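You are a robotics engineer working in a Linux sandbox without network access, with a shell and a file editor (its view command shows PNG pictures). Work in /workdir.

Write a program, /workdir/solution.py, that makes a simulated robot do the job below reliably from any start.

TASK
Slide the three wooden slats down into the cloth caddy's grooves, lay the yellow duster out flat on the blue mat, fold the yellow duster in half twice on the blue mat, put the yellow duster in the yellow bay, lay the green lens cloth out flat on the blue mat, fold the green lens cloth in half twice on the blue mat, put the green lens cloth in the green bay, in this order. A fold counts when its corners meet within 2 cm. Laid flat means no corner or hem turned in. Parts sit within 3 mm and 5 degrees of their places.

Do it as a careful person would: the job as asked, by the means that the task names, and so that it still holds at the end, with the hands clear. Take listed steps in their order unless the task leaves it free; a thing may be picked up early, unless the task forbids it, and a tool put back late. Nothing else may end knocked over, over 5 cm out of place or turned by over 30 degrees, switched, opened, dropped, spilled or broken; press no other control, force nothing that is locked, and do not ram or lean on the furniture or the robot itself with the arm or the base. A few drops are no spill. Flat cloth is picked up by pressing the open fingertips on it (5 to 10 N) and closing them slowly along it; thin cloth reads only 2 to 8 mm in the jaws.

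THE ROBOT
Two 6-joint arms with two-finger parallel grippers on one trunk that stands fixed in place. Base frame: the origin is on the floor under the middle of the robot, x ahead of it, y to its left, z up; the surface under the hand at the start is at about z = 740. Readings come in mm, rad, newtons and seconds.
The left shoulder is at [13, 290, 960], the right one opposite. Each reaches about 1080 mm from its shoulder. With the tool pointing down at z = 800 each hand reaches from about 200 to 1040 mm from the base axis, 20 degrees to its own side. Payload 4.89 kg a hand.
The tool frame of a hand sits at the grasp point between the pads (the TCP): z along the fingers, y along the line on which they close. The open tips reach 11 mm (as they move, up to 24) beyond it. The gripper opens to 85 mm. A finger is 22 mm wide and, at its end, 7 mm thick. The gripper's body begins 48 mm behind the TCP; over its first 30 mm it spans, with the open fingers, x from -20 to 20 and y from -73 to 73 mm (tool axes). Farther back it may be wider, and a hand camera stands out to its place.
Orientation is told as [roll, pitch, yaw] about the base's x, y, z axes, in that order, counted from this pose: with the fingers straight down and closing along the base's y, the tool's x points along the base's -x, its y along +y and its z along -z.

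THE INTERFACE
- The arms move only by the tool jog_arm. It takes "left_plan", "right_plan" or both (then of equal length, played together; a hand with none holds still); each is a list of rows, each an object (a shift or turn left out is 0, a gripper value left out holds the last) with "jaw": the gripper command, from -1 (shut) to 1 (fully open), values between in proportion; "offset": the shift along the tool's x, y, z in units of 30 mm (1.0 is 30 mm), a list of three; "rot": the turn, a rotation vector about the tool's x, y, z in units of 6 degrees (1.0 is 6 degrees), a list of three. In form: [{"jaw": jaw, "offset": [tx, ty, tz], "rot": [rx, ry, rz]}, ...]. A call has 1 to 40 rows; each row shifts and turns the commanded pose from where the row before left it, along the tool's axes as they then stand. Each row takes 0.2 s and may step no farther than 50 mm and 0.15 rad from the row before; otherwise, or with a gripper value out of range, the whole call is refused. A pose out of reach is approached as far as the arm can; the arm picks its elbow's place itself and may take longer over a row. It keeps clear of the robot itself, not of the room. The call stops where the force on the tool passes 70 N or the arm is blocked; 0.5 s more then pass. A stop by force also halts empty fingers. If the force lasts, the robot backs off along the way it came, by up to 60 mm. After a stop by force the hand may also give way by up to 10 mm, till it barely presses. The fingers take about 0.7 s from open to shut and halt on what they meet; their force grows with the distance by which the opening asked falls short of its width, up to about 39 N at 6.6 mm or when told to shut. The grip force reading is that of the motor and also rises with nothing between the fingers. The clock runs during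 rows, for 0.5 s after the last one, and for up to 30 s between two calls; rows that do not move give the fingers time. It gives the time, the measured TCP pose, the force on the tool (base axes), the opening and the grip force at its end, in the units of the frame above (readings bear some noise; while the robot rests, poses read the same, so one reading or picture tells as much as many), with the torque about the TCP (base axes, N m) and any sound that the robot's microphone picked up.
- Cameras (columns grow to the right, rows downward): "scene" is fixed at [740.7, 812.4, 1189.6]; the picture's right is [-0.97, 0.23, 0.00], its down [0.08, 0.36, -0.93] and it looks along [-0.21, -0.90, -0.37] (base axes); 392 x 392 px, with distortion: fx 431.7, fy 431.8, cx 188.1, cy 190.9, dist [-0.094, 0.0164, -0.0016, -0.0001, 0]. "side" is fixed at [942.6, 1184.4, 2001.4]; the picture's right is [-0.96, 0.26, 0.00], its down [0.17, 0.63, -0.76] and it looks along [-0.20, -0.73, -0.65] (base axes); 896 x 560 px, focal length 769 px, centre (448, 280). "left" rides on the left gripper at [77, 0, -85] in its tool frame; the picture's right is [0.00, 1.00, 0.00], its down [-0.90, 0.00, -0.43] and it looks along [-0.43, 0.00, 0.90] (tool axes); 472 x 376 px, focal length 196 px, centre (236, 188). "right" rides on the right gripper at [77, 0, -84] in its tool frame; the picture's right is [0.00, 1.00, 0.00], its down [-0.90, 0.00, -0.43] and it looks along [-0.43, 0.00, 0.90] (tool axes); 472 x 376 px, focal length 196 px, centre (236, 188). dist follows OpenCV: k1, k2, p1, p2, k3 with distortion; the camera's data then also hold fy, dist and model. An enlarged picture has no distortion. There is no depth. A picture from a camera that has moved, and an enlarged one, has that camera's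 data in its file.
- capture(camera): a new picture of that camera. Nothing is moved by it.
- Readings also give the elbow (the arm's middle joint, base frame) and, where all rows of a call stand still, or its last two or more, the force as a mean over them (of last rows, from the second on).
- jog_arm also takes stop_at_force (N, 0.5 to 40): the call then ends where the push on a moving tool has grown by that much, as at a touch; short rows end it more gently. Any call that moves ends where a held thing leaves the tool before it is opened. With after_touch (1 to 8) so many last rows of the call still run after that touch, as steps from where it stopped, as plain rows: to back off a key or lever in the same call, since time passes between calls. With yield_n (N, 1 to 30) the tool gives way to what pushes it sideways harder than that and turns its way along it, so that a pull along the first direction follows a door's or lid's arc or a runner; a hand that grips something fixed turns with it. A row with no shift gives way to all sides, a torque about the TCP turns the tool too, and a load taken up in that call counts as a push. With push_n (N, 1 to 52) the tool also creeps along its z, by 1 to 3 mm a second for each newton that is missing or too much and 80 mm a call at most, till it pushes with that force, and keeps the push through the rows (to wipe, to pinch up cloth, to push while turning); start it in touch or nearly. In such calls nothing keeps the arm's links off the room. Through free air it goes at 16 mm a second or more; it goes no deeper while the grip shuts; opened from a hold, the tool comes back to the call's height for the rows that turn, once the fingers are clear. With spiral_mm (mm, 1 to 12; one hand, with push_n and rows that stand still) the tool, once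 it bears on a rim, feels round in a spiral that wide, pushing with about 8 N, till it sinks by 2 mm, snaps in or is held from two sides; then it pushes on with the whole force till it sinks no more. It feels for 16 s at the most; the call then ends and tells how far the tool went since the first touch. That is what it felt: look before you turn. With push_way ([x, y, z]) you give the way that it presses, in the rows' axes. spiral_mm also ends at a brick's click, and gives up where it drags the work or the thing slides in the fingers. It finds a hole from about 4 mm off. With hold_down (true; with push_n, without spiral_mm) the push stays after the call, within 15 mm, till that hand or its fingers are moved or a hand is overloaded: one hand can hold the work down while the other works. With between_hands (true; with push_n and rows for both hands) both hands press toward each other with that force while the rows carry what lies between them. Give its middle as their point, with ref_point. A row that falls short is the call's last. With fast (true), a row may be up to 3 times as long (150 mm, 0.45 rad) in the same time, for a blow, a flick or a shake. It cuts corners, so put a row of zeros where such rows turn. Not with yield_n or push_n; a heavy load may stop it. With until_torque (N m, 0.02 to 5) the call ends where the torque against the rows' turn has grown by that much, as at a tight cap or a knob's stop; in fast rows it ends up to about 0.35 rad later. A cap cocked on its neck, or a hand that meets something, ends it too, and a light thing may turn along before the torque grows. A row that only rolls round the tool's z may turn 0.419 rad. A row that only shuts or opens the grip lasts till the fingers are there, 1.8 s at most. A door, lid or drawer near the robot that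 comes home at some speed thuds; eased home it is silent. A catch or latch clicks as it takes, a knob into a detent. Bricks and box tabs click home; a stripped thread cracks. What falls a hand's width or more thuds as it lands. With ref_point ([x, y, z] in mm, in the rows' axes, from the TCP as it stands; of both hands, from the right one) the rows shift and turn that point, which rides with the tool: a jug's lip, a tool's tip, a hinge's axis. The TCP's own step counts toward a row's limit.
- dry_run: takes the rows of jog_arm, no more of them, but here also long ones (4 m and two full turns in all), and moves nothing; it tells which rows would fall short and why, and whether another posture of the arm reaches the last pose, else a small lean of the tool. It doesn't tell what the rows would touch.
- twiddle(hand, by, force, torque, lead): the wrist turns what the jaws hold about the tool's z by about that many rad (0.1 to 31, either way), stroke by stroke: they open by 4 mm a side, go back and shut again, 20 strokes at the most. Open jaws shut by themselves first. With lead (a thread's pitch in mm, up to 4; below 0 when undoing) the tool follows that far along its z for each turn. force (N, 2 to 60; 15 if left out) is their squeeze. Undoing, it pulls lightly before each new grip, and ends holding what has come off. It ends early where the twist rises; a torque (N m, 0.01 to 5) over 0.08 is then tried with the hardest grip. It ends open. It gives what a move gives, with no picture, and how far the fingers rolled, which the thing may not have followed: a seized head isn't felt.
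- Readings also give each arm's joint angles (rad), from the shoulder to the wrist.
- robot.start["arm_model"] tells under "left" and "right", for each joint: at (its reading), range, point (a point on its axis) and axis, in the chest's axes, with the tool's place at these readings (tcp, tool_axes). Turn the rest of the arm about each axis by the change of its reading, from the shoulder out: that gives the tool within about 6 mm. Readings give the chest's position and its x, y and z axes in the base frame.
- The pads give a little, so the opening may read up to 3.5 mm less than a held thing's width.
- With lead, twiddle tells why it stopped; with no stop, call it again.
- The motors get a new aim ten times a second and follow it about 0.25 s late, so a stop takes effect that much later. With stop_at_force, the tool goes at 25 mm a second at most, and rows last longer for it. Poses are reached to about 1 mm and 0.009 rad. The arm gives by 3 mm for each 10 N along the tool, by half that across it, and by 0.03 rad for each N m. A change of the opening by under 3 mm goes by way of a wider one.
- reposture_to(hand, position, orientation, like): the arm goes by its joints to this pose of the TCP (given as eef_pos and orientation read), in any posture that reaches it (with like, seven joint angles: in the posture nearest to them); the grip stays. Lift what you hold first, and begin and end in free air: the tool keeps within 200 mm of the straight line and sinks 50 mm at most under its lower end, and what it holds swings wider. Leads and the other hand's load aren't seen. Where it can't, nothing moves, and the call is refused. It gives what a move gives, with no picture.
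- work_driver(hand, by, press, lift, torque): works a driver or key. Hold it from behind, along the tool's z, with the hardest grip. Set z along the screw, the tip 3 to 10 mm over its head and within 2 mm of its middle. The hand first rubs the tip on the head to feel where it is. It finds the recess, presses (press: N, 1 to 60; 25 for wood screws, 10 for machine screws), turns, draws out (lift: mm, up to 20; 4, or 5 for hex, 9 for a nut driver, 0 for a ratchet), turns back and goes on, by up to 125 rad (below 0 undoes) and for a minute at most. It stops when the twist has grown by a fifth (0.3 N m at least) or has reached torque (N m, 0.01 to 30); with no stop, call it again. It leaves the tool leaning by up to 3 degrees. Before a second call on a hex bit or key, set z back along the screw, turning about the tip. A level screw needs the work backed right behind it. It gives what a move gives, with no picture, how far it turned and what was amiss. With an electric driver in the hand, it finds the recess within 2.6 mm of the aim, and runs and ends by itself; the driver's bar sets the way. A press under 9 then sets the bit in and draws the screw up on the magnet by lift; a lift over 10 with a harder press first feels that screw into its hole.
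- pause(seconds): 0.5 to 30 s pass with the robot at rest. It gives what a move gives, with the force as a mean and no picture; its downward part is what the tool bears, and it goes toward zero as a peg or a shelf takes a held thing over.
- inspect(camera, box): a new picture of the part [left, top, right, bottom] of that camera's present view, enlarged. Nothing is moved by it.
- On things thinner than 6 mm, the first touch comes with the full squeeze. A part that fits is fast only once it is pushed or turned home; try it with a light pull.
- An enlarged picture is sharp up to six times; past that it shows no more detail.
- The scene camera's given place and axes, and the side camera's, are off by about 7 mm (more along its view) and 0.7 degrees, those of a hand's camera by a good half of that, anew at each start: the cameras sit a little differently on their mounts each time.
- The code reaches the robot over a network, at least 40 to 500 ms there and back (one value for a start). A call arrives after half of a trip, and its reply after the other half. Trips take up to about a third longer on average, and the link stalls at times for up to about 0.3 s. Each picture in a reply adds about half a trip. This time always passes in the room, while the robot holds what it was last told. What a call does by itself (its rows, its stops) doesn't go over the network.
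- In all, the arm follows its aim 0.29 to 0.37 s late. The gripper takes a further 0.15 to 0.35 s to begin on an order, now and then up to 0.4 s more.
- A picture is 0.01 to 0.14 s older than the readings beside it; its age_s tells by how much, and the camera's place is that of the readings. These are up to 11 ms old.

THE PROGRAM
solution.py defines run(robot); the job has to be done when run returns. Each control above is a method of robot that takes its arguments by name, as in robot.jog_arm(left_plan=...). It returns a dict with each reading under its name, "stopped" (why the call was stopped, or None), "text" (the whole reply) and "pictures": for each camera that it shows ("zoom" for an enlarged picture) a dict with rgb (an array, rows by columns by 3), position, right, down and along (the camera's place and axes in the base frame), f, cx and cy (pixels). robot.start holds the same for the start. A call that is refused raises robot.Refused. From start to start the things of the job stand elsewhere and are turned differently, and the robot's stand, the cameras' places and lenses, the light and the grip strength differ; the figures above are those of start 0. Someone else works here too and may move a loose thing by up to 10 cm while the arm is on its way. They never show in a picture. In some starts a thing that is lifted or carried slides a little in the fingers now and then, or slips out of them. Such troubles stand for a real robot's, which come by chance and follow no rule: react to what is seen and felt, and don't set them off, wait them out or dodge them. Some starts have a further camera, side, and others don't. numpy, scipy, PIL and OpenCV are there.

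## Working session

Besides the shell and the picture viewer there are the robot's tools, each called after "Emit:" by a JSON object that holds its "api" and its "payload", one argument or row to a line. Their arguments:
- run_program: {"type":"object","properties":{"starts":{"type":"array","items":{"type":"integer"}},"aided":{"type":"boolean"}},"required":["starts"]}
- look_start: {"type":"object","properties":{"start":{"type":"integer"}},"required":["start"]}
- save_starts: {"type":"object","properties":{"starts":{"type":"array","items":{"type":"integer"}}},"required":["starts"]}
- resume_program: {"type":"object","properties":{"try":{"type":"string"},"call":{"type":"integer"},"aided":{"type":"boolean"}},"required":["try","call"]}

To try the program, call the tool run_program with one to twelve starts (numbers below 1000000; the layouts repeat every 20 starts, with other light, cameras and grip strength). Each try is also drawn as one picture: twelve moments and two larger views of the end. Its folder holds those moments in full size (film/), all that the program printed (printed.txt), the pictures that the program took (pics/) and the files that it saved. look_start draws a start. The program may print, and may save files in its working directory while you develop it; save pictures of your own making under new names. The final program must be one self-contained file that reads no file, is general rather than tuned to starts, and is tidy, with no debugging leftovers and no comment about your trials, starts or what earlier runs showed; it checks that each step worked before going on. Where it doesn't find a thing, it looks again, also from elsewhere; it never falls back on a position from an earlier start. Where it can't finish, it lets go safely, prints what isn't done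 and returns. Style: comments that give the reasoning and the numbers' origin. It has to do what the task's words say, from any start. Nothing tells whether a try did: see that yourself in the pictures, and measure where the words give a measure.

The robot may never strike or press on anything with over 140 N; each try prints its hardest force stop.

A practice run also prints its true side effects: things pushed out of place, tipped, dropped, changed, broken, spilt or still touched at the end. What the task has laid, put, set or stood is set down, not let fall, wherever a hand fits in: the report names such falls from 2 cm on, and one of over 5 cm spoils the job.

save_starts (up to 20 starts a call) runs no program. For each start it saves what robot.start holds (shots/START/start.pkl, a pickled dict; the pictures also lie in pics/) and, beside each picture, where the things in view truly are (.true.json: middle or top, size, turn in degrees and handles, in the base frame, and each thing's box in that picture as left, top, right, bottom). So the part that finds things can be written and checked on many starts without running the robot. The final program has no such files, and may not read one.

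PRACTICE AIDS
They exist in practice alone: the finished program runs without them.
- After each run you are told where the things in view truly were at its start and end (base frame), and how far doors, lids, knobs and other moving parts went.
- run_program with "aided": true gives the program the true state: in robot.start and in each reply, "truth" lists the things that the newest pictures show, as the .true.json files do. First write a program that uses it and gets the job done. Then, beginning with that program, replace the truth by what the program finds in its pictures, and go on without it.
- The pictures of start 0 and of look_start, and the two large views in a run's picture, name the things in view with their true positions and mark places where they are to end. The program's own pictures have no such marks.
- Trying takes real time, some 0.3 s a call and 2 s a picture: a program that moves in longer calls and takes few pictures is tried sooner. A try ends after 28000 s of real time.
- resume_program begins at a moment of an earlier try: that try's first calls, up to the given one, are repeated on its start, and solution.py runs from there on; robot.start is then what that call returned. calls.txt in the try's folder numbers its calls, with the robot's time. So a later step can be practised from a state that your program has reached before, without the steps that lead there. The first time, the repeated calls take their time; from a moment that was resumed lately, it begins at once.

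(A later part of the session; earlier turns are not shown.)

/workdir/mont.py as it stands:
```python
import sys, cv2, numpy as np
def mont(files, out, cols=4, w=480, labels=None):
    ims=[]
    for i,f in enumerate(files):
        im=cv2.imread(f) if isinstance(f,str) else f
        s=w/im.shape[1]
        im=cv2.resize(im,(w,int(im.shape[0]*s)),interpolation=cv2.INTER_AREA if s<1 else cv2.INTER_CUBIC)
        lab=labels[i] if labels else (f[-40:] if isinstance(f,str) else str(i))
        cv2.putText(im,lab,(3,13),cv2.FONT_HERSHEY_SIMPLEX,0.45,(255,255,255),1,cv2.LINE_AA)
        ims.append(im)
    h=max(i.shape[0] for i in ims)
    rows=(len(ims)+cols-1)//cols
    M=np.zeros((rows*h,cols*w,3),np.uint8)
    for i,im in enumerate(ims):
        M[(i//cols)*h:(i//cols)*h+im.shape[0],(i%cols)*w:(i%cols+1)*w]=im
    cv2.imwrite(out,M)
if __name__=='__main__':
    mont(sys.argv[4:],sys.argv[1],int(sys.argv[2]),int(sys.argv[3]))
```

View /workdir/v/a.png

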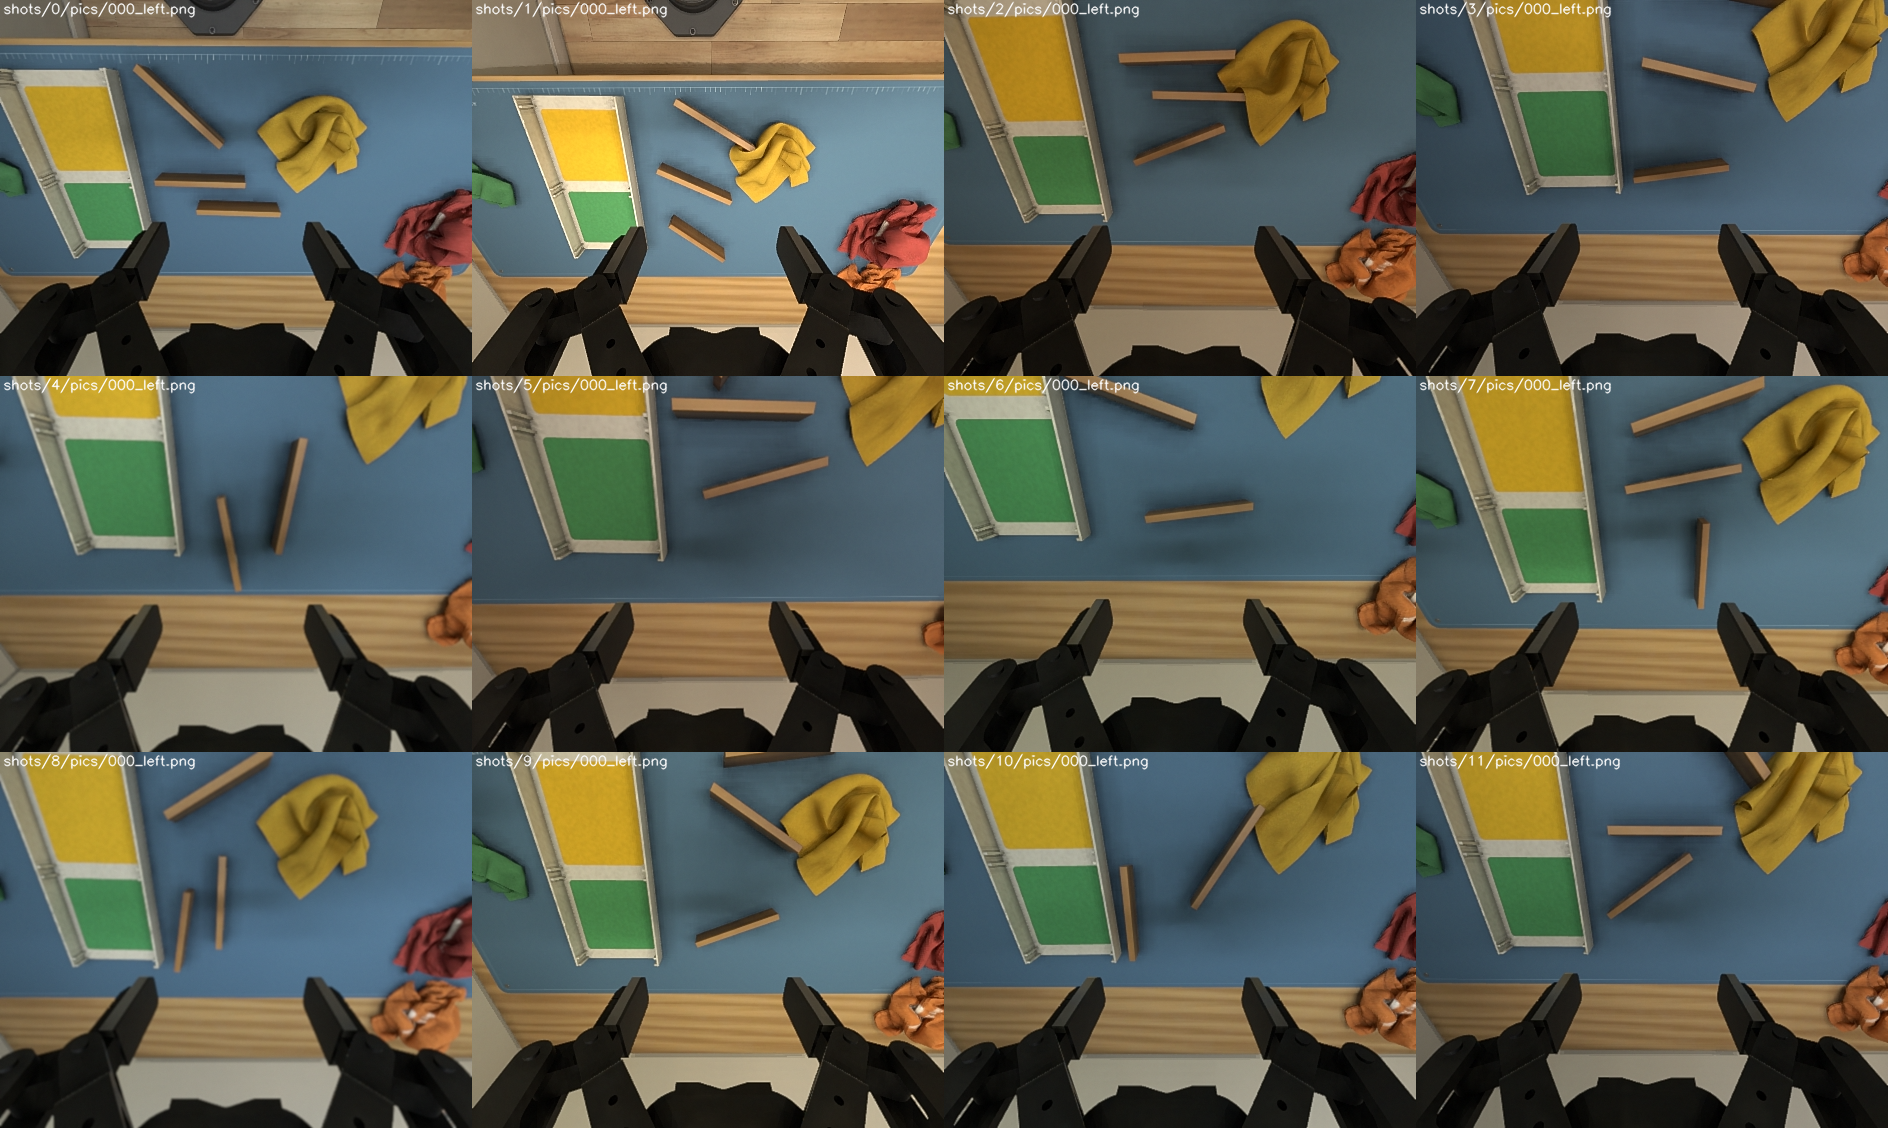

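View /workdir/v/b.png

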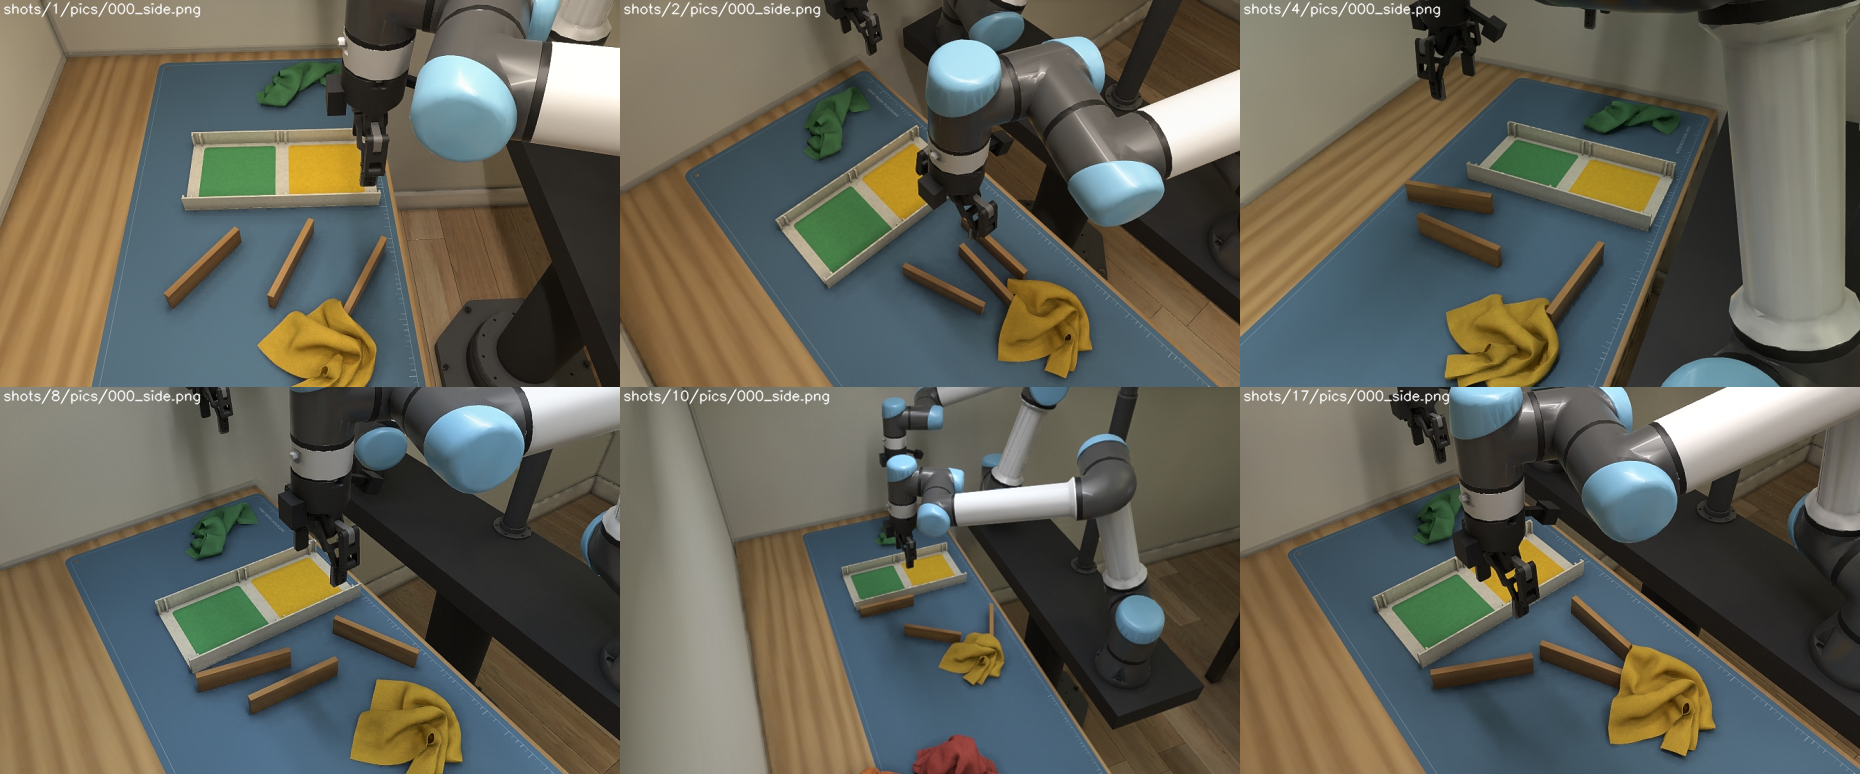

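```bash
cd /workdir; cat > solution.py <<'E'
import time, pickle, numpy as np, cv2
from scipy.spatial.transform import Rotation as Rot
R0=np.diag([-1.,1,-1])
def ori(r,h): return Rot.from_euler('xyz',r[h+'_orientation']).as_matrix()@R0
def run(robot):
    r=robot.start
    def go(h,p,R,r):
        p0=np.array(r[h+'_eef_pos']);Ra=ori(r,h)
        rv=Rot.from_matrix(Ra.T@R).as_rotvec()
        n=int(max(np.linalg.norm(np.array(p)-p0)/40,np.linalg.norm(rv)/0.13))+1
        rows=[];Rc=Ra
        for i in range(n):
            rows.append({'offset':list(Rc.T@(np.array(p)-p0)/n/30),'rot':list(rv/n/np.radians(6))})
            Rc=Rc@Rot.from_rotvec(rv/n).as_matrix()
        t=time.time()
        r=robot.jog_arm(**{h+'_plan':rows})
        print('rows',n,'wall',time.time()-t,'time',r['time_s'],r[h+'_eef_pos'],p,list(r['pictures']))
        return r
    def zoom(c,b):
        t=time.time()
        z=robot.inspect(camera=c,box=b)
        print('zoom wall',time.time()-t,z['text'],{k:(v if k!='rgb' else v.shape) for k,v in z['pictures']['zoom'].items()})
    Rv=Rot.from_euler('y',25.5,degrees=True).as_matrix()@R0
    r=go('left',[520,263,900],Rv,r); print(r['text']); print(r.keys()); print(r.get('truth'))
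    t=time.time();c=robot.capture(camera='left');print(time.time()-t,c['text'])
    zoom('left',[118,40,354,228])
    zoom('left',[0,0,472,376])
    r=go('right',[600,-436,900],Rv,r)
    zoom('right',[118,40,354,228])
    r=go('right',[635,-200,880],Rv,r)
    zoom('right',[0,0,472,376])
    zoom('right',[60,100,180,200])
    zoom('right',[292,100,412,200])
    r=go('right',[635,-270,830],R0,r)
    zoom('right',[118,40,354,228])
    r=go('right',[470,-270,830],R0,r)
    zoom('right',[118,40,354,228])
    t=time.time();c=robot.pause(seconds=5);print(time.time()-t,c['text'])
    t=time.time();c=robot.dry_run(left_plan=[{'offset':[-20,0,0]}]);print(time.time()-t,c['text'],c.keys())
E
```

```text
(no output)
```

Emit:
{"api": "run_program", "payload": {
  "starts": [0],
  "aided": true
}}

```text
start 0: the program ran to its end; ended at 19 s after 16 calls; force stops 0; side effects: none; picture: runs/002_start0/film.png
truly, at the start (base frame, mm): cloth caddy middle [635.0, -200.0, 760.0], turned -90.0 degrees; caddy slat middle [497.0, 8.0, 763.0], turned -134.0 degrees; caddy slat middle [701.0, 105.0, 763.0], turned 88.0 degrees; caddy slat middle [633.0, 29.0, 763.0], turned 88.0 degrees; yellow duster middle [554.0, 263.0, 754.0]; blue mat top [670.0, 100.0, 740.0], turned 90.0 degrees; yellow bay top [541.0, -200.0, 744.0], turned 0.0 degrees; green lens cloth middle [592.0, -436.0, 756.0]; green bay top [729.0, -200.0, 744.0], turned 0.0 degrees
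truly, at the end (base frame, mm): cloth caddy middle [635.0, -200.0, 760.0], turned -90.0 degrees; caddy slat middle [497.0, 8.0, 763.0], turned -134.0 degrees; caddy slat middle [701.0, 105.0, 763.0], turned 88.0 degrees; caddy slat middle [633.0, 29.0, 763.0], turned 88.0 degrees; yellow duster middle [554.0, 263.0, 754.0]; blue mat top [670.0, 100.0, 740.0], turned 90.0 degrees; yellow bay top [541.0, -200.0, 744.0], turned 0.0 degrees; green lens cloth middle [592.0, -436.0, 756.0]; green bay top [729.0, -200.0, 744.0], turned 0.0 degrees; red t-shirt middle [756.0, 582.0, 774.0]
ay([ 601.3, -199.3,  990.5]), 'right': array([-0.0022,  1.    ,  0.0018]), 'down': array([1.    , 0.0022, 0.001 ]), 'along': array([ 0.001 ,  0.0018, -1.    ]), 'f': 735.2, 'cx': 672.2, 'cy': 330.9, 'age_s': 0.038, 'rgb': (376, 472, 3)}
zoom wall 0.7993483543395996 3.76 times; it has an f, cx and cy of its own {'position': array([ 601.2, -199.3,  990.5]), 'right': array([-0.0022,  1.    ,  0.0018]), 'down': array([1.0e+00, 2.2e-03, 9.0e-04]), 'along': array([ 9.0e-04,  1.8e-03, -1.0e+00]), 'f': 735.2, 'cx': -200.2, 'cy': 330.9, 'age_s': 0.027, 'rgb': (376, 472, 3)}
rows 4 wall 1.6645967960357666 time 10.6 [633.0, -270.2, 830.2] [635, -270, 830] []
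zoom wall 1.1498923301696777 2.00 times; it has an f, cx and cy of its own {'position': array([ 555.8, -269.6,  914.1]), 'right': array([-1.0e-04,  1.0e+00,  1.4e-03]), 'down': array([ 9.012e-01, -5.000e-04,  4.335e-01]), 'along': array([ 0.4335,  0.0012, -0.9012]), 'f': 391.1, 'cx': 236.0, 'cy': 296.0, 'age_s': 0.041, 'rgb': (376, 472, 3)}
rows 5 wall 1.8394548892974854 time 12.8 [474.3, -271.1, 827.7] [470, -270, 830] []
zoom wall 1.0706079006195068 2.00 times; it has an f, cx and cy of its own {'position': array([ 397.2, -270.8,  911.4]), 'right': array([-4.0e-04,  1.0e+00,  1.2e-03]), 'down': array([ 9.009e-01, -2.000e-04,  4.338e-01]), 'along': array([ 0.4338,  0.0012, -0.9009]), 'f': 391.1, 'cx': 236.0, 'cy': 296.0, 'age_s': 0.038, 'rgb': (376, 472, 3)}
4.317437648773193 time_s: 18.8
left_eef_pos: [521.7, 265.4, 899.8]
left_orientation: [-0.002, 0.443, 0.0]
left_wrist_force: [-0.6, 0.0, -0.5]
left_mean force: [-0.01, 0.03, -0.01]
left_torque: [0.02, 0.02, -0.02]
left_opening: 85.1
left_gripper_force: 0.1
left_joint angles: [0.035, 0.342, 0.0, 1.761, 1.66, 1.553, 0.031]
left_elbow: [205.3, 407.3, 1358.6]
right_eef_pos: [474.6, -271.1, 827.6]
right_orientation: [0.0, -0.003, 0.0]
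right_wrist_force: [-0.5, -0.1, -0.2]
right_mean force: [0.11, -0.1, 0.0]
right_torque: [-0.02, 0.01, -0.01]
right_opening: 85.2
right_gripper_force: 0.2
right_joint angles: [0.035, 0.183, 0.0, 2.295, 2.482, 1.571, 0.035]
right_elbow: [139.0, -408.8, 1377.7]
chest position: [0.1, -0.1, 960.1]
chest axes: [[1.0, 0.0, 0.0], [0.0, 1.0, 0.0], [0.0, 0.0, 1.0]]
stops so far: 1
0.8382425308227539 left hand would fall short: row 1 (row 1: joint 3 at its end (1 is at the shoulder); short by 225.0 mm and 0.0 rad; no clear posture reaches the last pose from here) dict_keys(['stopped', 'text', 'left hand would fall short', 'truth', 'pictures'])
```

```bash
cd /workdir; ls -R runs/002_start0; cat runs/002_start0/calls.txt; cut -c1-400 runs/002_start0/printed.txt | head -60; python3 mont.py v/a.png 3 620 runs/002_start0/pics/*zoom.png
```

```text
runs/002_start0:
calls.txt
film
film.png
pics
printed.txt
solution.py

runs/002_start0/film:
00_0s.png
01_0s.png
02_6s.png
03_6s.png
04_6s.png
05_11s.png
06_11s.png
07_19s.png
08_19s.png
09_19s.png
10_19s.png
11_19s.png

runs/002_start0/pics:
000_left.json
000_left.png
000_right.json
000_right.png
000_scene.json
000_scene.png
000_side.json
000_side.png
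002_left.json
002_left.png
003_zoom.json
003_zoom.png
004_zoom.json
004_zoom.png
007_zoom.json
007_zoom.png
009_zoom.json
009_zoom.png
010_zoom.json
010_zoom.png
011_zoom.json
011_zoom.png
013_zoom.json
013_zoom.png
016_zoom.json
016_zoom.png
1 2.1 s jog_arm
2 2.3 s capture
3 2.6 s inspect
4 2.9 s inspect
5 5.5 s jog_arm
6 5.7 s inspect
7 8.1 s jog_arm
8 8.3 s inspect
9 8.6 s inspect
10 8.9 s inspect
11 10.6 s jog_arm
12 10.8 s inspect
13 12.8 s jog_arm
14 13.0 s inspect
15 18.8 s pause
16 19.0 s dry_run
rows 6 wall 2.09397029876709 time 2.1 [521.6, 266.1, 899.4] [520, 263, 900] []
time_s: 2.1
left_eef_pos: [521.6, 266.1, 899.4]
left_orientation: [-0.005, 0.445, 0.0]
left_wrist_force: [0.5, 0.0, -0.4]
left_torque: [-0.01, -0.03, 0.01]
left_opening: 85.1
left_gripper_force: 0.1
left_joint angles: [0.033, 0.342, 0.0, 1.761, 1.66, 1.552, 0.03]
left_elbow: [205.3, 407.3, 1358.6]
right_eef_pos: [465.8, -311.6, 1088.6]
right_orientation: [0.0, 0.0, 0.0]
right_wrist_force: [-0.1, 0.7, -0.7]
right_torque: [-0.02, 0.02, 0.0]
right_opening: 85.2
right_gripper_force: 0.0
right_joint angles: [-0.065, -0.216, 0.0, 1.902, 1.686, 1.571, -0.065]
right_elbow: [-31.7, -404.7, 1373.1]
left joints allow a turn about the tool's z of: [2.967, -2.967]
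chest position: [0.2, -0.1, 960.1]
chest axes: [[1.0, 0.0, 0.0], [0.0, 1.0, 0.0], [0.0, 0.0, 1.0]]
dict_keys(['stopped', 'text', 'time_s', 'left_eef_pos', 'left_orientation', 'left_wrist_force', 'left_torque', 'left_opening', 'left_gripper_force', 'left_joint angles', 'left_elbow', 'right_eef_pos', 'right_orientation', 'right_wrist_force', 'right_torque', 'right_opening', 'right_gripper_force', 'right_joint angles', 'right_elbow', "left joints allow a turn about the tool's z of", 'chest positio
[{'name': 'cloth caddy', 'centre': [635.0, -200.0, 760.0], 'size': [188.0, 398.0, 40.0], 'yaw': -90.0, 'tilt': 0, 'foot_top_z': [740.0, 780.0]}, {'name': 'caddy slat', 'centre': [497.0, 8.0, 763.0], 'size': [179.0, 12.0, 46.0], 'yaw': -134.0, 'tilt': 0, 'foot_top_z': [740.0, 786.0]}, {'name': 'caddy slat', 'centre': [701.0, 105.0, 763.0], 'size': [179.0, 12.0, 46.0], 'yaw': 88.0, 'tilt': 0, 'foot_
1.1572580337524414 taken
zoom wall 1.0550329685211182 2.00 times; it has an f, cx and cy of its own {'position': array([ 488.5,  265.6, 1009.2]), 'right': array([-0.001 ,  1.    , -0.0011]), 'down': array([1.e+00, 1.e-03, 7.e-04]), 'along': array([ 7.0e-04, -1.1e-03, -1.0e+00]), 'f': 391.1, 'cx': 236.0, 'cy': 296.0, 'age_s': 0.046, 'rgb': (376, 472, 3)}
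zoom wall 0.9291853904724121 1.00 times; it has an f, cx and cy of its own {'position': array([ 488.5,  265.5, 1009.2]), 'right': array([-0.001,  1.   , -0.001]), 'down': array([1.e+00, 1.e-03, 9.e-04]), 'along': array([ 9.e-04, -1.e-03, -1.e+00]), 'f': 195.5, 'cx': 236.0, 'cy': 188.0, 'age_s': 0.046, 'rgb': (376, 472, 3)}
rows 7 wall 2.3057074546813965 time 5.5 [596.1, -428.2, 910.7] [600, -436, 900] []
zoom wall 1.3393309116363525 2.00 times; it has an f, cx and cy of its own {'position': array([ 561.4, -428.3, 1019.1]), 'right': array([-4.0e-04,  1.0e+00,  4.8e-03]), 'down': array([9.998e-01, 3.000e-04, 1.920e-02]), 'along': array([ 0.0192,  0.0048, -0.9998]), 'f': 391.1, 'cx': 236.0, 'cy': 296.0, 'age_s': 0.025, 'rgb': (376, 472, 3)}
rows 6 wall 1.9519002437591553 time 8.1 [634.3, -199.2, 881.3] [635, -200, 880] []
zoom wall 1.0646634101867676 1.00 times; it has an f, cx and cy of its own {'position': array([ 601.2, -199.3,  990.5]), 'right': array([-0.0027,  1.    ,  0.0014]), 'down': array([1.0e+00, 2.7e-03, 8.0e-04]), 'along': array([ 8.0e-04,  1.4e-03, -1.0e+00]), 'f': 195.5, 'cx': 236.0, 'cy': 188.0, 'age_s': 0.051, 'rgb': (376, 472, 3)}
zoom wall 0.8634436130523682 3.76 times; it has an f, cx and cy of its own {'position': array([ 601.3, -199.3,  990.5]), 'right': array([-0.0022,  1.    ,  0.0018]), 'down': array([1.    , 0.0022, 0.001 ]), 'along': array([ 0.001 ,  0.0018, -1.    ]), 'f': 735.2, 'cx': 672.2, 'cy': 330.9, 'age_s': 0.038, 'rgb': (376, 472, 3)}
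zoom wall 0.7993483543395996 3.76 times; it has an f, cx and cy of its own {'position': array([ 601.2, -199.3,  990.5]), 'right': array([-0.0022,  1.    ,  0.0018]), 'down': array([1.0e+00, 2.2e-03, 9.0e-04]), 'along': array([ 9.0e-04,  1.8e-03, -1.0e+00]), 'f': 735.2, 'cx': -200.2, 'cy': 330.9, 'age_s': 0.027, 'rgb': (376, 472, 3)}
rows 4 wall 1.6645967960357666 time 10.6 [633.0, -270.2, 830.2] [635, -270, 830] []
zoom wall 1.1498923301696777 2.00 times; it has an f, cx and cy of its own {'position': array([ 555.8, -269.6,  914.1]), 'right': array([-1.0e-04,  1.0e+00,  1.4e-03]), 'down': array([ 9.012e-01, -5.000e-04,  4.335e-01]), 'along': array([ 0.4335,  0.0012, -0.9012]), 'f': 391.1, 'cx': 236.0, 'cy': 296.0, 'age_s': 0.041, 'rgb': (376, 472, 3)}
rows 5 wall 1.8394548892974854 time 12.8 [474.3, -271.1, 827.7] [470, -270, 830] []
zoom wall 1.0706079006195068 2.00 times; it has an f, cx and cy of its own {'position': array([ 397.2, -270.8,  911.4]), 'right': array([-4.0e-04,  1.0e+00,  1.2e-03]), 'down': array([ 9.009e-01, -2.000e-04,  4.338e-01]), 'along': array([ 0.4338,  0.0012, -0.9009]), 'f': 391.1, 'cx': 236.0, 'cy': 296.0, 'age_s': 0.038, 'rgb': (376, 472, 3)}
4.317437648773193 time_s: 18.8
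left_eef_pos: [521.7, 265.4, 899.8]
left_orientation: [-0.002, 0.443, 0.0]
left_wrist_force: [-0.6, 0.0, -0.5]
left_mean force: [-0.01, 0.03, -0.01]
left_torque: [0.02, 0.02, -0.02]
left_opening: 85.1
left_gripper_force: 0.1
left_joint angles: [0.035, 0.342, 0.0, 1.761, 1.66, 1.553, 0.031]
left_elbow: [205.3, 407.3, 1358.6]
right_eef_pos: [474.6, -271.1, 827.6]
right_orientation: [0.0, -0.003, 0.0]
right_wrist_force: [-0.5, -0.1, -0.2]
right_mean force: [0.11, -0.1, 0.0]
right_torque: [-0.02, 0.01, -0.01]
right_opening: 85.2
right_gripper_force: 0.2
right_joint angles: [0.035, 0.183, 0.0, 2.295, 2.482, 1.571, 0.035]
right_elbow: [139.0, -408.8, 1377.7]
chest position: [0.1, -0.1, 960.1]
chest axes: [[1.0, 0.0, 0.0], [0.0, 1.0, 0.0], [0.0, 0.0, 1.0]]
stops so far: 1
0.8382425308227539 left hand would fall short: row 1 (row 1: joint 3 at its end (1 is at the shoulder); short by 225.0 mm and 0.0 rad; no clear posture reaches the last pose from here) dict_keys(['stopped', 'text', 'left hand would fall short', 'truth', 'pictures'])
```

View /workdir/runs/002_start0/film.png

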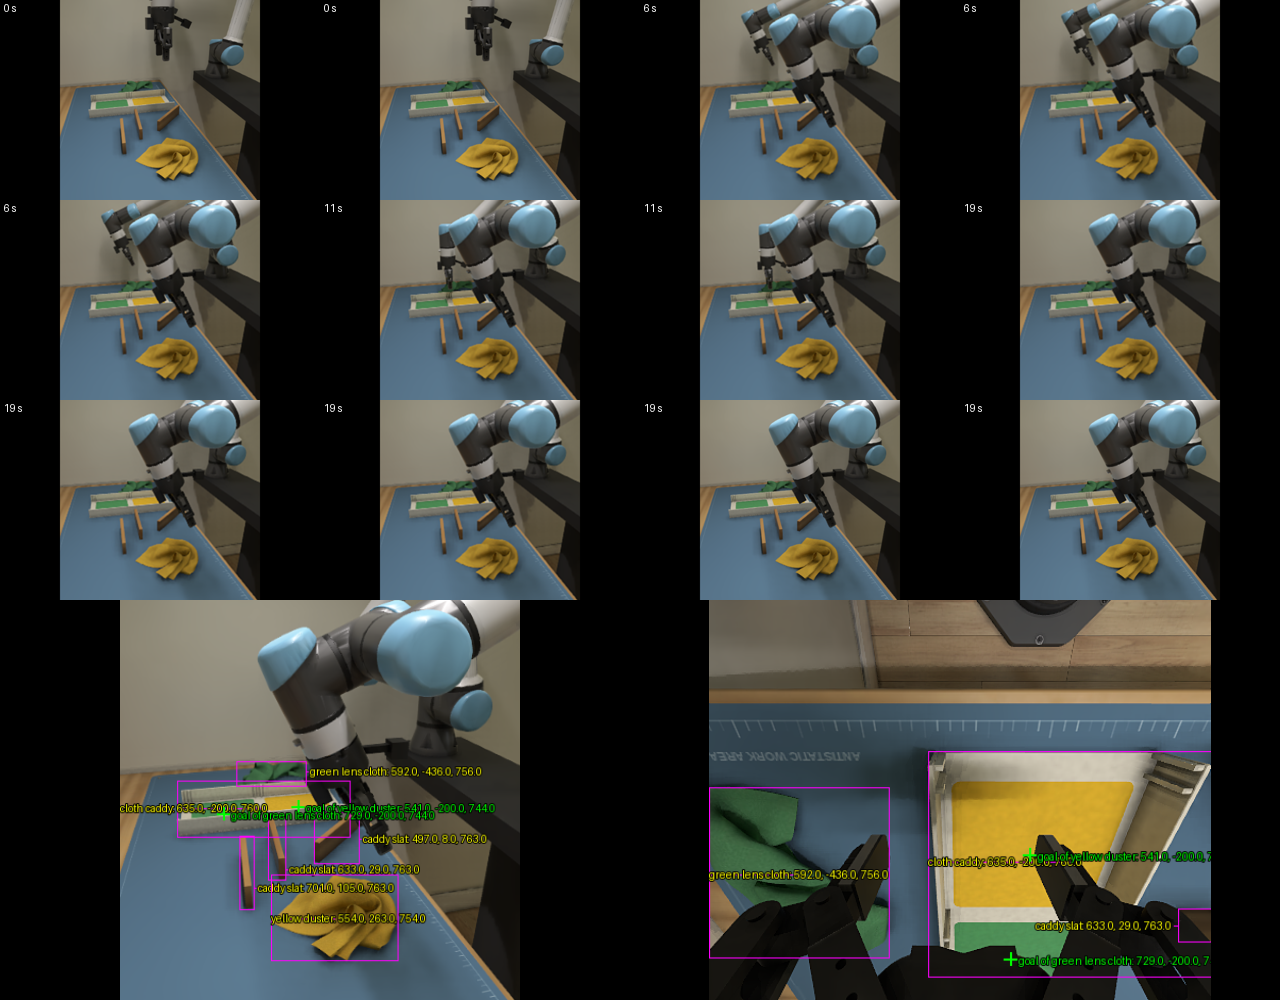

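View /workdir/v/a.png

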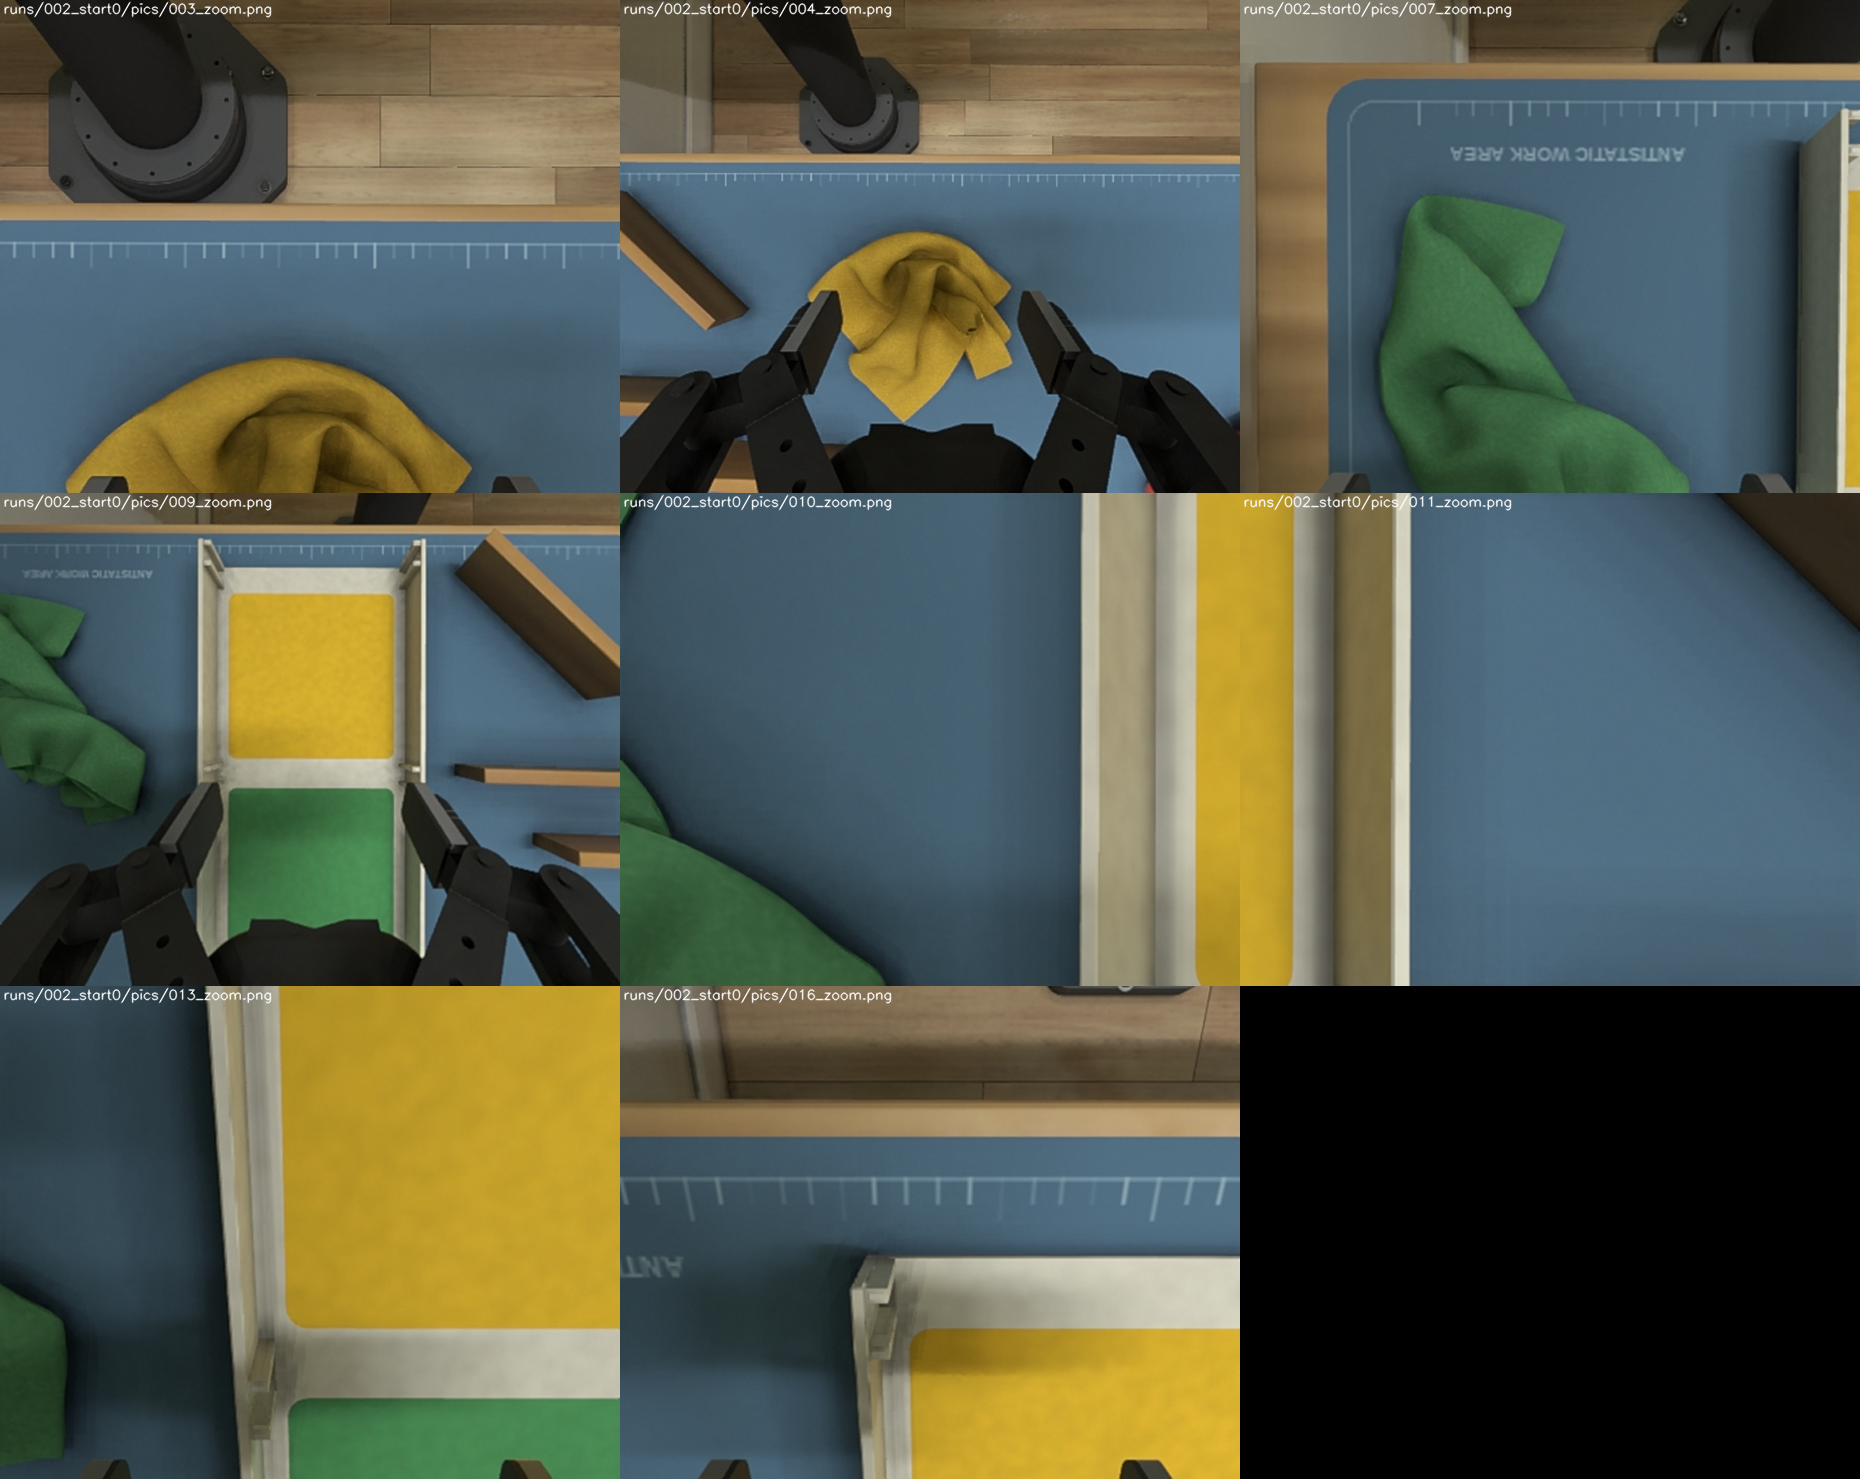

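```bash
cd /workdir; cat > solution.py <<'E'
import time, pickle, numpy as np, cv2
from scipy.spatial.transform import Rotation as Rot
np.set_printoptions(precision=2,suppress=True)
R0=np.diag([-1.,1,-1])
def ori(r,h): return Rot.from_euler('xyz',r[h+'_orientation']).as_matrix()@R0
def RR(roll=0,pitch=0,yaw=0): return Rot.from_euler('xyz',[roll,pitch,yaw],degrees=True).as_matrix()@R0
def run(robot):
    r=robot.start
    def go(h,p,R,r,still=0,v=40):
        p0=np.array(r[h+'_eef_pos']);Ra=ori(r,h)
        rv=Rot.from_matrix(Ra.T@R).as_rotvec()
        n=int(max(np.linalg.norm(np.array(p)-p0)/v,np.linalg.norm(rv)/0.13))+1
        rows=[];Rc=Ra
        for i in range(n):
            rows.append({'offset':list(Rc.T@(np.array(p)-p0)/n/30),'rot':list(rv/n/np.radians(6))})
            Rc=Rc@Rot.from_rotvec(rv/n).as_matrix()
        rows+=[{}]*still
        t=r['time_s']
        r=robot.jog_arm(**{h+'_plan':rows})
        print(h,'rows',n,'dt %.1f'%(r['time_s']-t),p,'err',np.array(r[h+'_eef_pos'])-p,1000*Rot.from_matrix(ori(r,h)@R.T).as_rotvec(),r['stopped'],r[h+'_wrist_force'],r[h+'_elbow'])
        return r
    def zoom(c,b):
        z=robot.inspect(camera=c,box=b)
    Rv=RR(0,25.5)
    r=go('left',[520,263,1000],R0,r)
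    for i in range(3):
        r=robot.jog_arm(left_plan=[{}]); print('zero',r['left_eef_pos'],r['left_orientation'])
    for i in range(3): r=go('left',[520,263,1000],R0,r)
    for p in ([620,263,1000],[620,263,1000],[420,263,1000],[420,263,1000],[420,363,1000],[420,363,1000],[420,363,900],[420,363,900],[421,363,900],[422,363,900],[423,363,900],[422,363,900],[421,363,900],[421,364,900],[421,365,900],[421,364,900],[421,363,900]):
        r=go('left',p,R0,r,2)
    r=go('right',[600,-436,900],Rv,r); print(r['text'])
    r=go('right',[600,-436,900],Rv,r)
    r=go('right',[667,-290,850],Rv,r); r=go('right',[667,-290,850],Rv,r)
    zoom('right',[196,156,276,220])
    r=go('right',[635,-200,850],RR(0,0,-90),r);r=go('right',[635,-240,800],RR(0,0,-90),r)
    zoom('right',[0,0,472,376])
    zoom('right',[176,100,296,196])
    r=go('right',[635,-240,850],RR(0,0,-90),r)
    r=go('right',[470,-240,850],RR(0,0,-90),r)
    r=go('right',[470,-240,800],RR(0,0,-90),r)
    zoom('right',[0,0,472,376])
    zoom('right',[156,100,276,196])
    r=go('right',[470,-240,850],RR(0,0,-90),r)
E
```

```text
(no output)
```

Emit:
{"api": "run_program", "payload": {
  "starts": [0]
}}

```text
start 0: the program ran to its end; ended at 56 s after 39 calls; force stops 0; side effects: none; picture: runs/003_start0/film.png
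truly, at the start (base frame, mm): cloth caddy middle [635.0, -200.0, 760.0], turned -90.0 degrees; caddy slat middle [497.0, 8.0, 763.0], turned -134.0 degrees; caddy slat middle [701.0, 105.0, 763.0], turned 88.0 degrees; caddy slat middle [633.0, 29.0, 763.0], turned 88.0 degrees; yellow duster middle [554.0, 263.0, 754.0]; blue mat top [670.0, 100.0, 740.0], turned 90.0 degrees; yellow bay top [541.0, -200.0, 744.0], turned 0.0 degrees; green lens cloth middle [592.0, -436.0, 756.0]; green bay top [729.0, -200.0, 744.0], turned 0.0 degrees
truly, at the end (base frame, mm): cloth caddy middle [635.0, -200.0, 760.0], turned -90.0 degrees; caddy slat middle [497.0, 8.0, 763.0], turned -134.0 degrees; caddy slat middle [701.0, 105.0, 763.0], turned 88.0 degrees; caddy slat middle [633.0, 29.0, 763.0], turned 88.0 degrees; yellow duster middle [554.0, 263.0, 754.0]; blue mat top [670.0, 100.0, 740.0], turned 90.0 degrees; yellow bay top [541.0, -200.0, 744.0], turned 0.0 degrees; green lens cloth middle [592.0, -436.0, 756.0]; green bay top [729.0, -200.0, 744.0], turned 0.0 degrees; red t-shirt middle [756.0, 582.0, 774.0]
one [0.0, 0.0, -0.5] [-6.9, 397.2, 1379.7]
left rows 1 dt 1.5 [421, 363, 900] err [-1.  -0.3  0. ] [0. 0. 0.] None [-0.2, 0.3, 0.3] [-8.6, 399.0, 1378.5]
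right rows 7 dt 2.4 [600, -436, 900] err [-6.7  7.5  9.2] [  3.63 -21.06  -1.68] stopped in row 7 (right hand): the arm was blocked; the commanded pose is now the measured one [-0.6, -0.3, -0.5] [234.2, -452.3, 1346.6]
time_s: 37.6
left_eef_pos: [420.7, 362.9, 900.2]
left_orientation: [0.0, 0.0, 0.002]
left_wrist_force: [0.1, -0.6, 0.2]
left_torque: [-0.02, -0.01, -0.01]
left_opening: 85.1
left_gripper_force: 0.2
left_joint angles: [-0.218, -0.173, 0.0, 2.391, 2.218, 1.571, -0.218]
left_elbow: [-8.6, 399.0, 1378.5]
right_eef_pos: [593.3, -428.5, 909.2]
right_orientation: [0.004, 0.424, 0.0]
right_wrist_force: [-0.6, -0.3, -0.5]
right_torque: [-0.06, -0.02, 0.01]
right_opening: 85.2
right_gripper_force: 0.0
right_joint angles: [-0.229, 0.429, 0.0, 1.607, 1.621, 1.662, -0.209]
right_elbow: [234.2, -452.3, 1346.6]
right joints allow a turn about the tool's z of: [3.142, -2.793]
the right forearm leant on something, up to 50 N
chest position: [0.0, -0.1, 960.1]
chest axes: [[1.0, 0.0, 0.0001], [0.0, 1.0, 0.0], [-0.0001, 0.0, 1.0]]
stops so far: 1
stopped in row 7 (right hand): the arm was blocked; the commanded pose is now the measured one
right rows 1 dt 2.0 [600, -436, 900] err [-2.9 16.6  4.9] [ -4.53 -12.06   2.13] stopped in row 1 (right hand): the arm was blocked; the commanded pose is now the measured one [-0.1, -0.5, -0.7] [238.7, -450.4, 1343.5]
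right rows 4 dt 2.6 [667, -290, 850] err [1.1 2.1 1.7] [ 1.8  -2.06 -2.86] None [0.2, -0.5, 0.1] [327.9, -412.6, 1285.6]
right rows 1 dt 1.9 [667, -290, 850] err [-0.7 -0.8 -0.3] [ 1.81 -2.06  1.14] None [-0.1, -0.5, 0.9] [332.4, -413.0, 1290.0]
right rows 13 dt 3.8 [635, -200, 850] err [-1.3 -0.7 -1.9] [ 0.   2.  -0.2] None [0.1, 1.3, 0.7] [252.0, -385.4, 1339.4]
right rows 2 dt 1.2 [635, -240, 800] err [-1.  -0.4  1.8] [1.  3.  1.8] None [-0.5, 0.6, 0.8] [275.9, -399.4, 1325.9]
right rows 2 dt 1.9 [635, -240, 850] err [-0.2  0.5 -0.4] [-1.99 -7.    1.8 ] None [0.7, 0.1, 0.1] [244.2, -396.8, 1342.8]
right rows 5 dt 1.9 [470, -240, 850] err [ 2.2 -1.   0. ] [-4.   0.  -0.2] None [0.1, 0.9, 0.1] [125.7, -407.1, 1380.6]
right rows 2 dt 1.2 [470, -240, 800] err [-0.4  0.9 -0.3] [-3.    4.    1.79] None [0.2, -0.5, 0.0] [168.5, -398.7, 1369.6]
right rows 2 dt 1.9 [470, -240, 850] err [-2.2 -3.  -1.3] [ 5.   2.  -0.2] None [0.2, -0.1, 0.9] [119.8, -407.2, 1379.6]
```

```bash
cd /workdir; head -25 runs/003_start0/printed.txt | cut -c1-110; python3 mont.py v/a.png 3 620 runs/003_start0/pics/*zoom.png
```

```text
left rows 5 dt 1.9 [520, 263, 1000] err [ 0.3  0.8 -0.3] [-3.  0.  0.] None [0.5, 0.0, -0.3] [65.3, 412.3, 138
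zero [520.6, 263.6, 999.8] [0.0, 0.0, 0.0]
zero [520.5, 263.6, 999.8] [0.0, 0.0, 0.0]
zero [520.5, 263.6, 999.8] [0.0, 0.0, 0.0]
left rows 1 dt 1.1 [520, 263, 1000] err [-0.6 -0.3 -0.2] [0. 0. 0.] None [0.1, 0.3, -0.2] [63.7, 413.5, 1384.0
left rows 1 dt 1.0 [520, 263, 1000] err [ 0.3 -0.6 -0.3] [0. 0. 0.] None [0.1, -1.1, 0.4] [60.9, 415.0, 1385.1
left rows 1 dt 1.1 [520, 263, 1000] err [-0.3  0.5  0.9] [0. 0. 0.] None [0.7, 0.4, 0.7] [60.8, 413.4, 1381.9]
left rows 3 dt 1.9 [620, 263, 1000] err [-1.   2.3 -1.4] [0. 0. 0.] None [0.0, 0.5, -0.6] [153.6, 407.9, 1373.
left rows 1 dt 1.5 [620, 263, 1000] err [-0.2 -0.7 -0.1] [0. 0. 0.] None [0.4, -0.1, -1.0] [156.9, 410.4, 1370
left rows 5 dt 2.2 [420, 263, 1000] err [-0.9 -3.8 -0.8] [0. 0. 2.] None [0.8, -0.5, -0.1] [-39.8, 418.3, 1370
left rows 1 dt 1.5 [420, 263, 1000] err [0.4 1.1 0.4] [0. 0. 0.] None [-0.5, -0.5, 0.5] [-39.1, 418.1, 1369.6]
left rows 3 dt 1.8 [420, 363, 1000] err [ 4.5  0.6 -1.7] [0. 0. 0.] None [-0.3, -0.2, 0.4] [-63.4, 385.5, 1363
left rows 1 dt 1.5 [420, 363, 1000] err [-0.9 -0.4  0.5] [0. 0. 0.] None [0.0, 1.0, 0.5] [-71.1, 385.6, 1360.6
left rows 3 dt 1.8 [420, 363, 900] err [-1.7  1.9  0.1] [0. 0. 0.] None [0.8, -0.1, -0.3] [-12.0, 395.6, 1380.
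left rows 1 dt 1.5 [420, 363, 900] err [ 0.5 -0.9  0.3] [0. 0. 0.] None [-0.4, -0.2, -0.8] [-10.7, 395.2, 1378
left rows 1 dt 1.5 [421, 363, 900] err [-0.6 -0.6  1.5] [0. 0. 0.] None [0.0, 0.6, 0.1] [-14.4, 396.9, 1376.6]
left rows 1 dt 1.4 [422, 363, 900] err [ 0.   0.5 -0.2] [0. 0. 0.] None [-0.7, -0.1, -0.1] [-8.7, 399.7, 1379.
left rows 1 dt 1.5 [423, 363, 900] err [ 0.  -0.9 -0.2] [0. 0. 0.] None [-0.3, -1.8, -0.2] [-5.8, 398.3, 1379.
left rows 1 dt 1.4 [422, 363, 900] err [0.1 0.5 0.1] [0. 0. 0.] None [-0.1, -0.3, -1.1] [-11.4, 398.2, 1377.6]
left rows 1 dt 1.5 [421, 363, 900] err [ 0.1  0.7 -0.1] [0. 0. 0.] None [0.2, -0.1, 1.7] [-7.8, 398.4, 1378.6]
left rows 1 dt 1.5 [421, 364, 900] err [ 0.1 -0.3 -0.2] [0. 0. 0.] None [0.8, -0.7, -1.4] [-7.8, 398.4, 1378.6
left rows 1 dt 1.5 [421, 365, 900] err [ 0.3 -0.4  1. ] [0. 0. 0.] None [-0.2, 0.1, 0.4] [-11.0, 395.8, 1377.1
left rows 1 dt 1.4 [421, 364, 900] err [0.5 0.5 0. ] [0. 0. 0.] None [0.0, 0.0, -0.5] [-6.9, 397.2, 1379.7]
left rows 1 dt 1.5 [421, 363, 900] err [-1.  -0.3  0. ] [0. 0. 0.] None [-0.2, 0.3, 0.3] [-8.6, 399.0, 1378.5]
right rows 7 dt 2.4 [600, -436, 900] err [-6.7  7.5  9.2] [  3.63 -21.06  -1.68] stopped in row 7 (right hand)
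```

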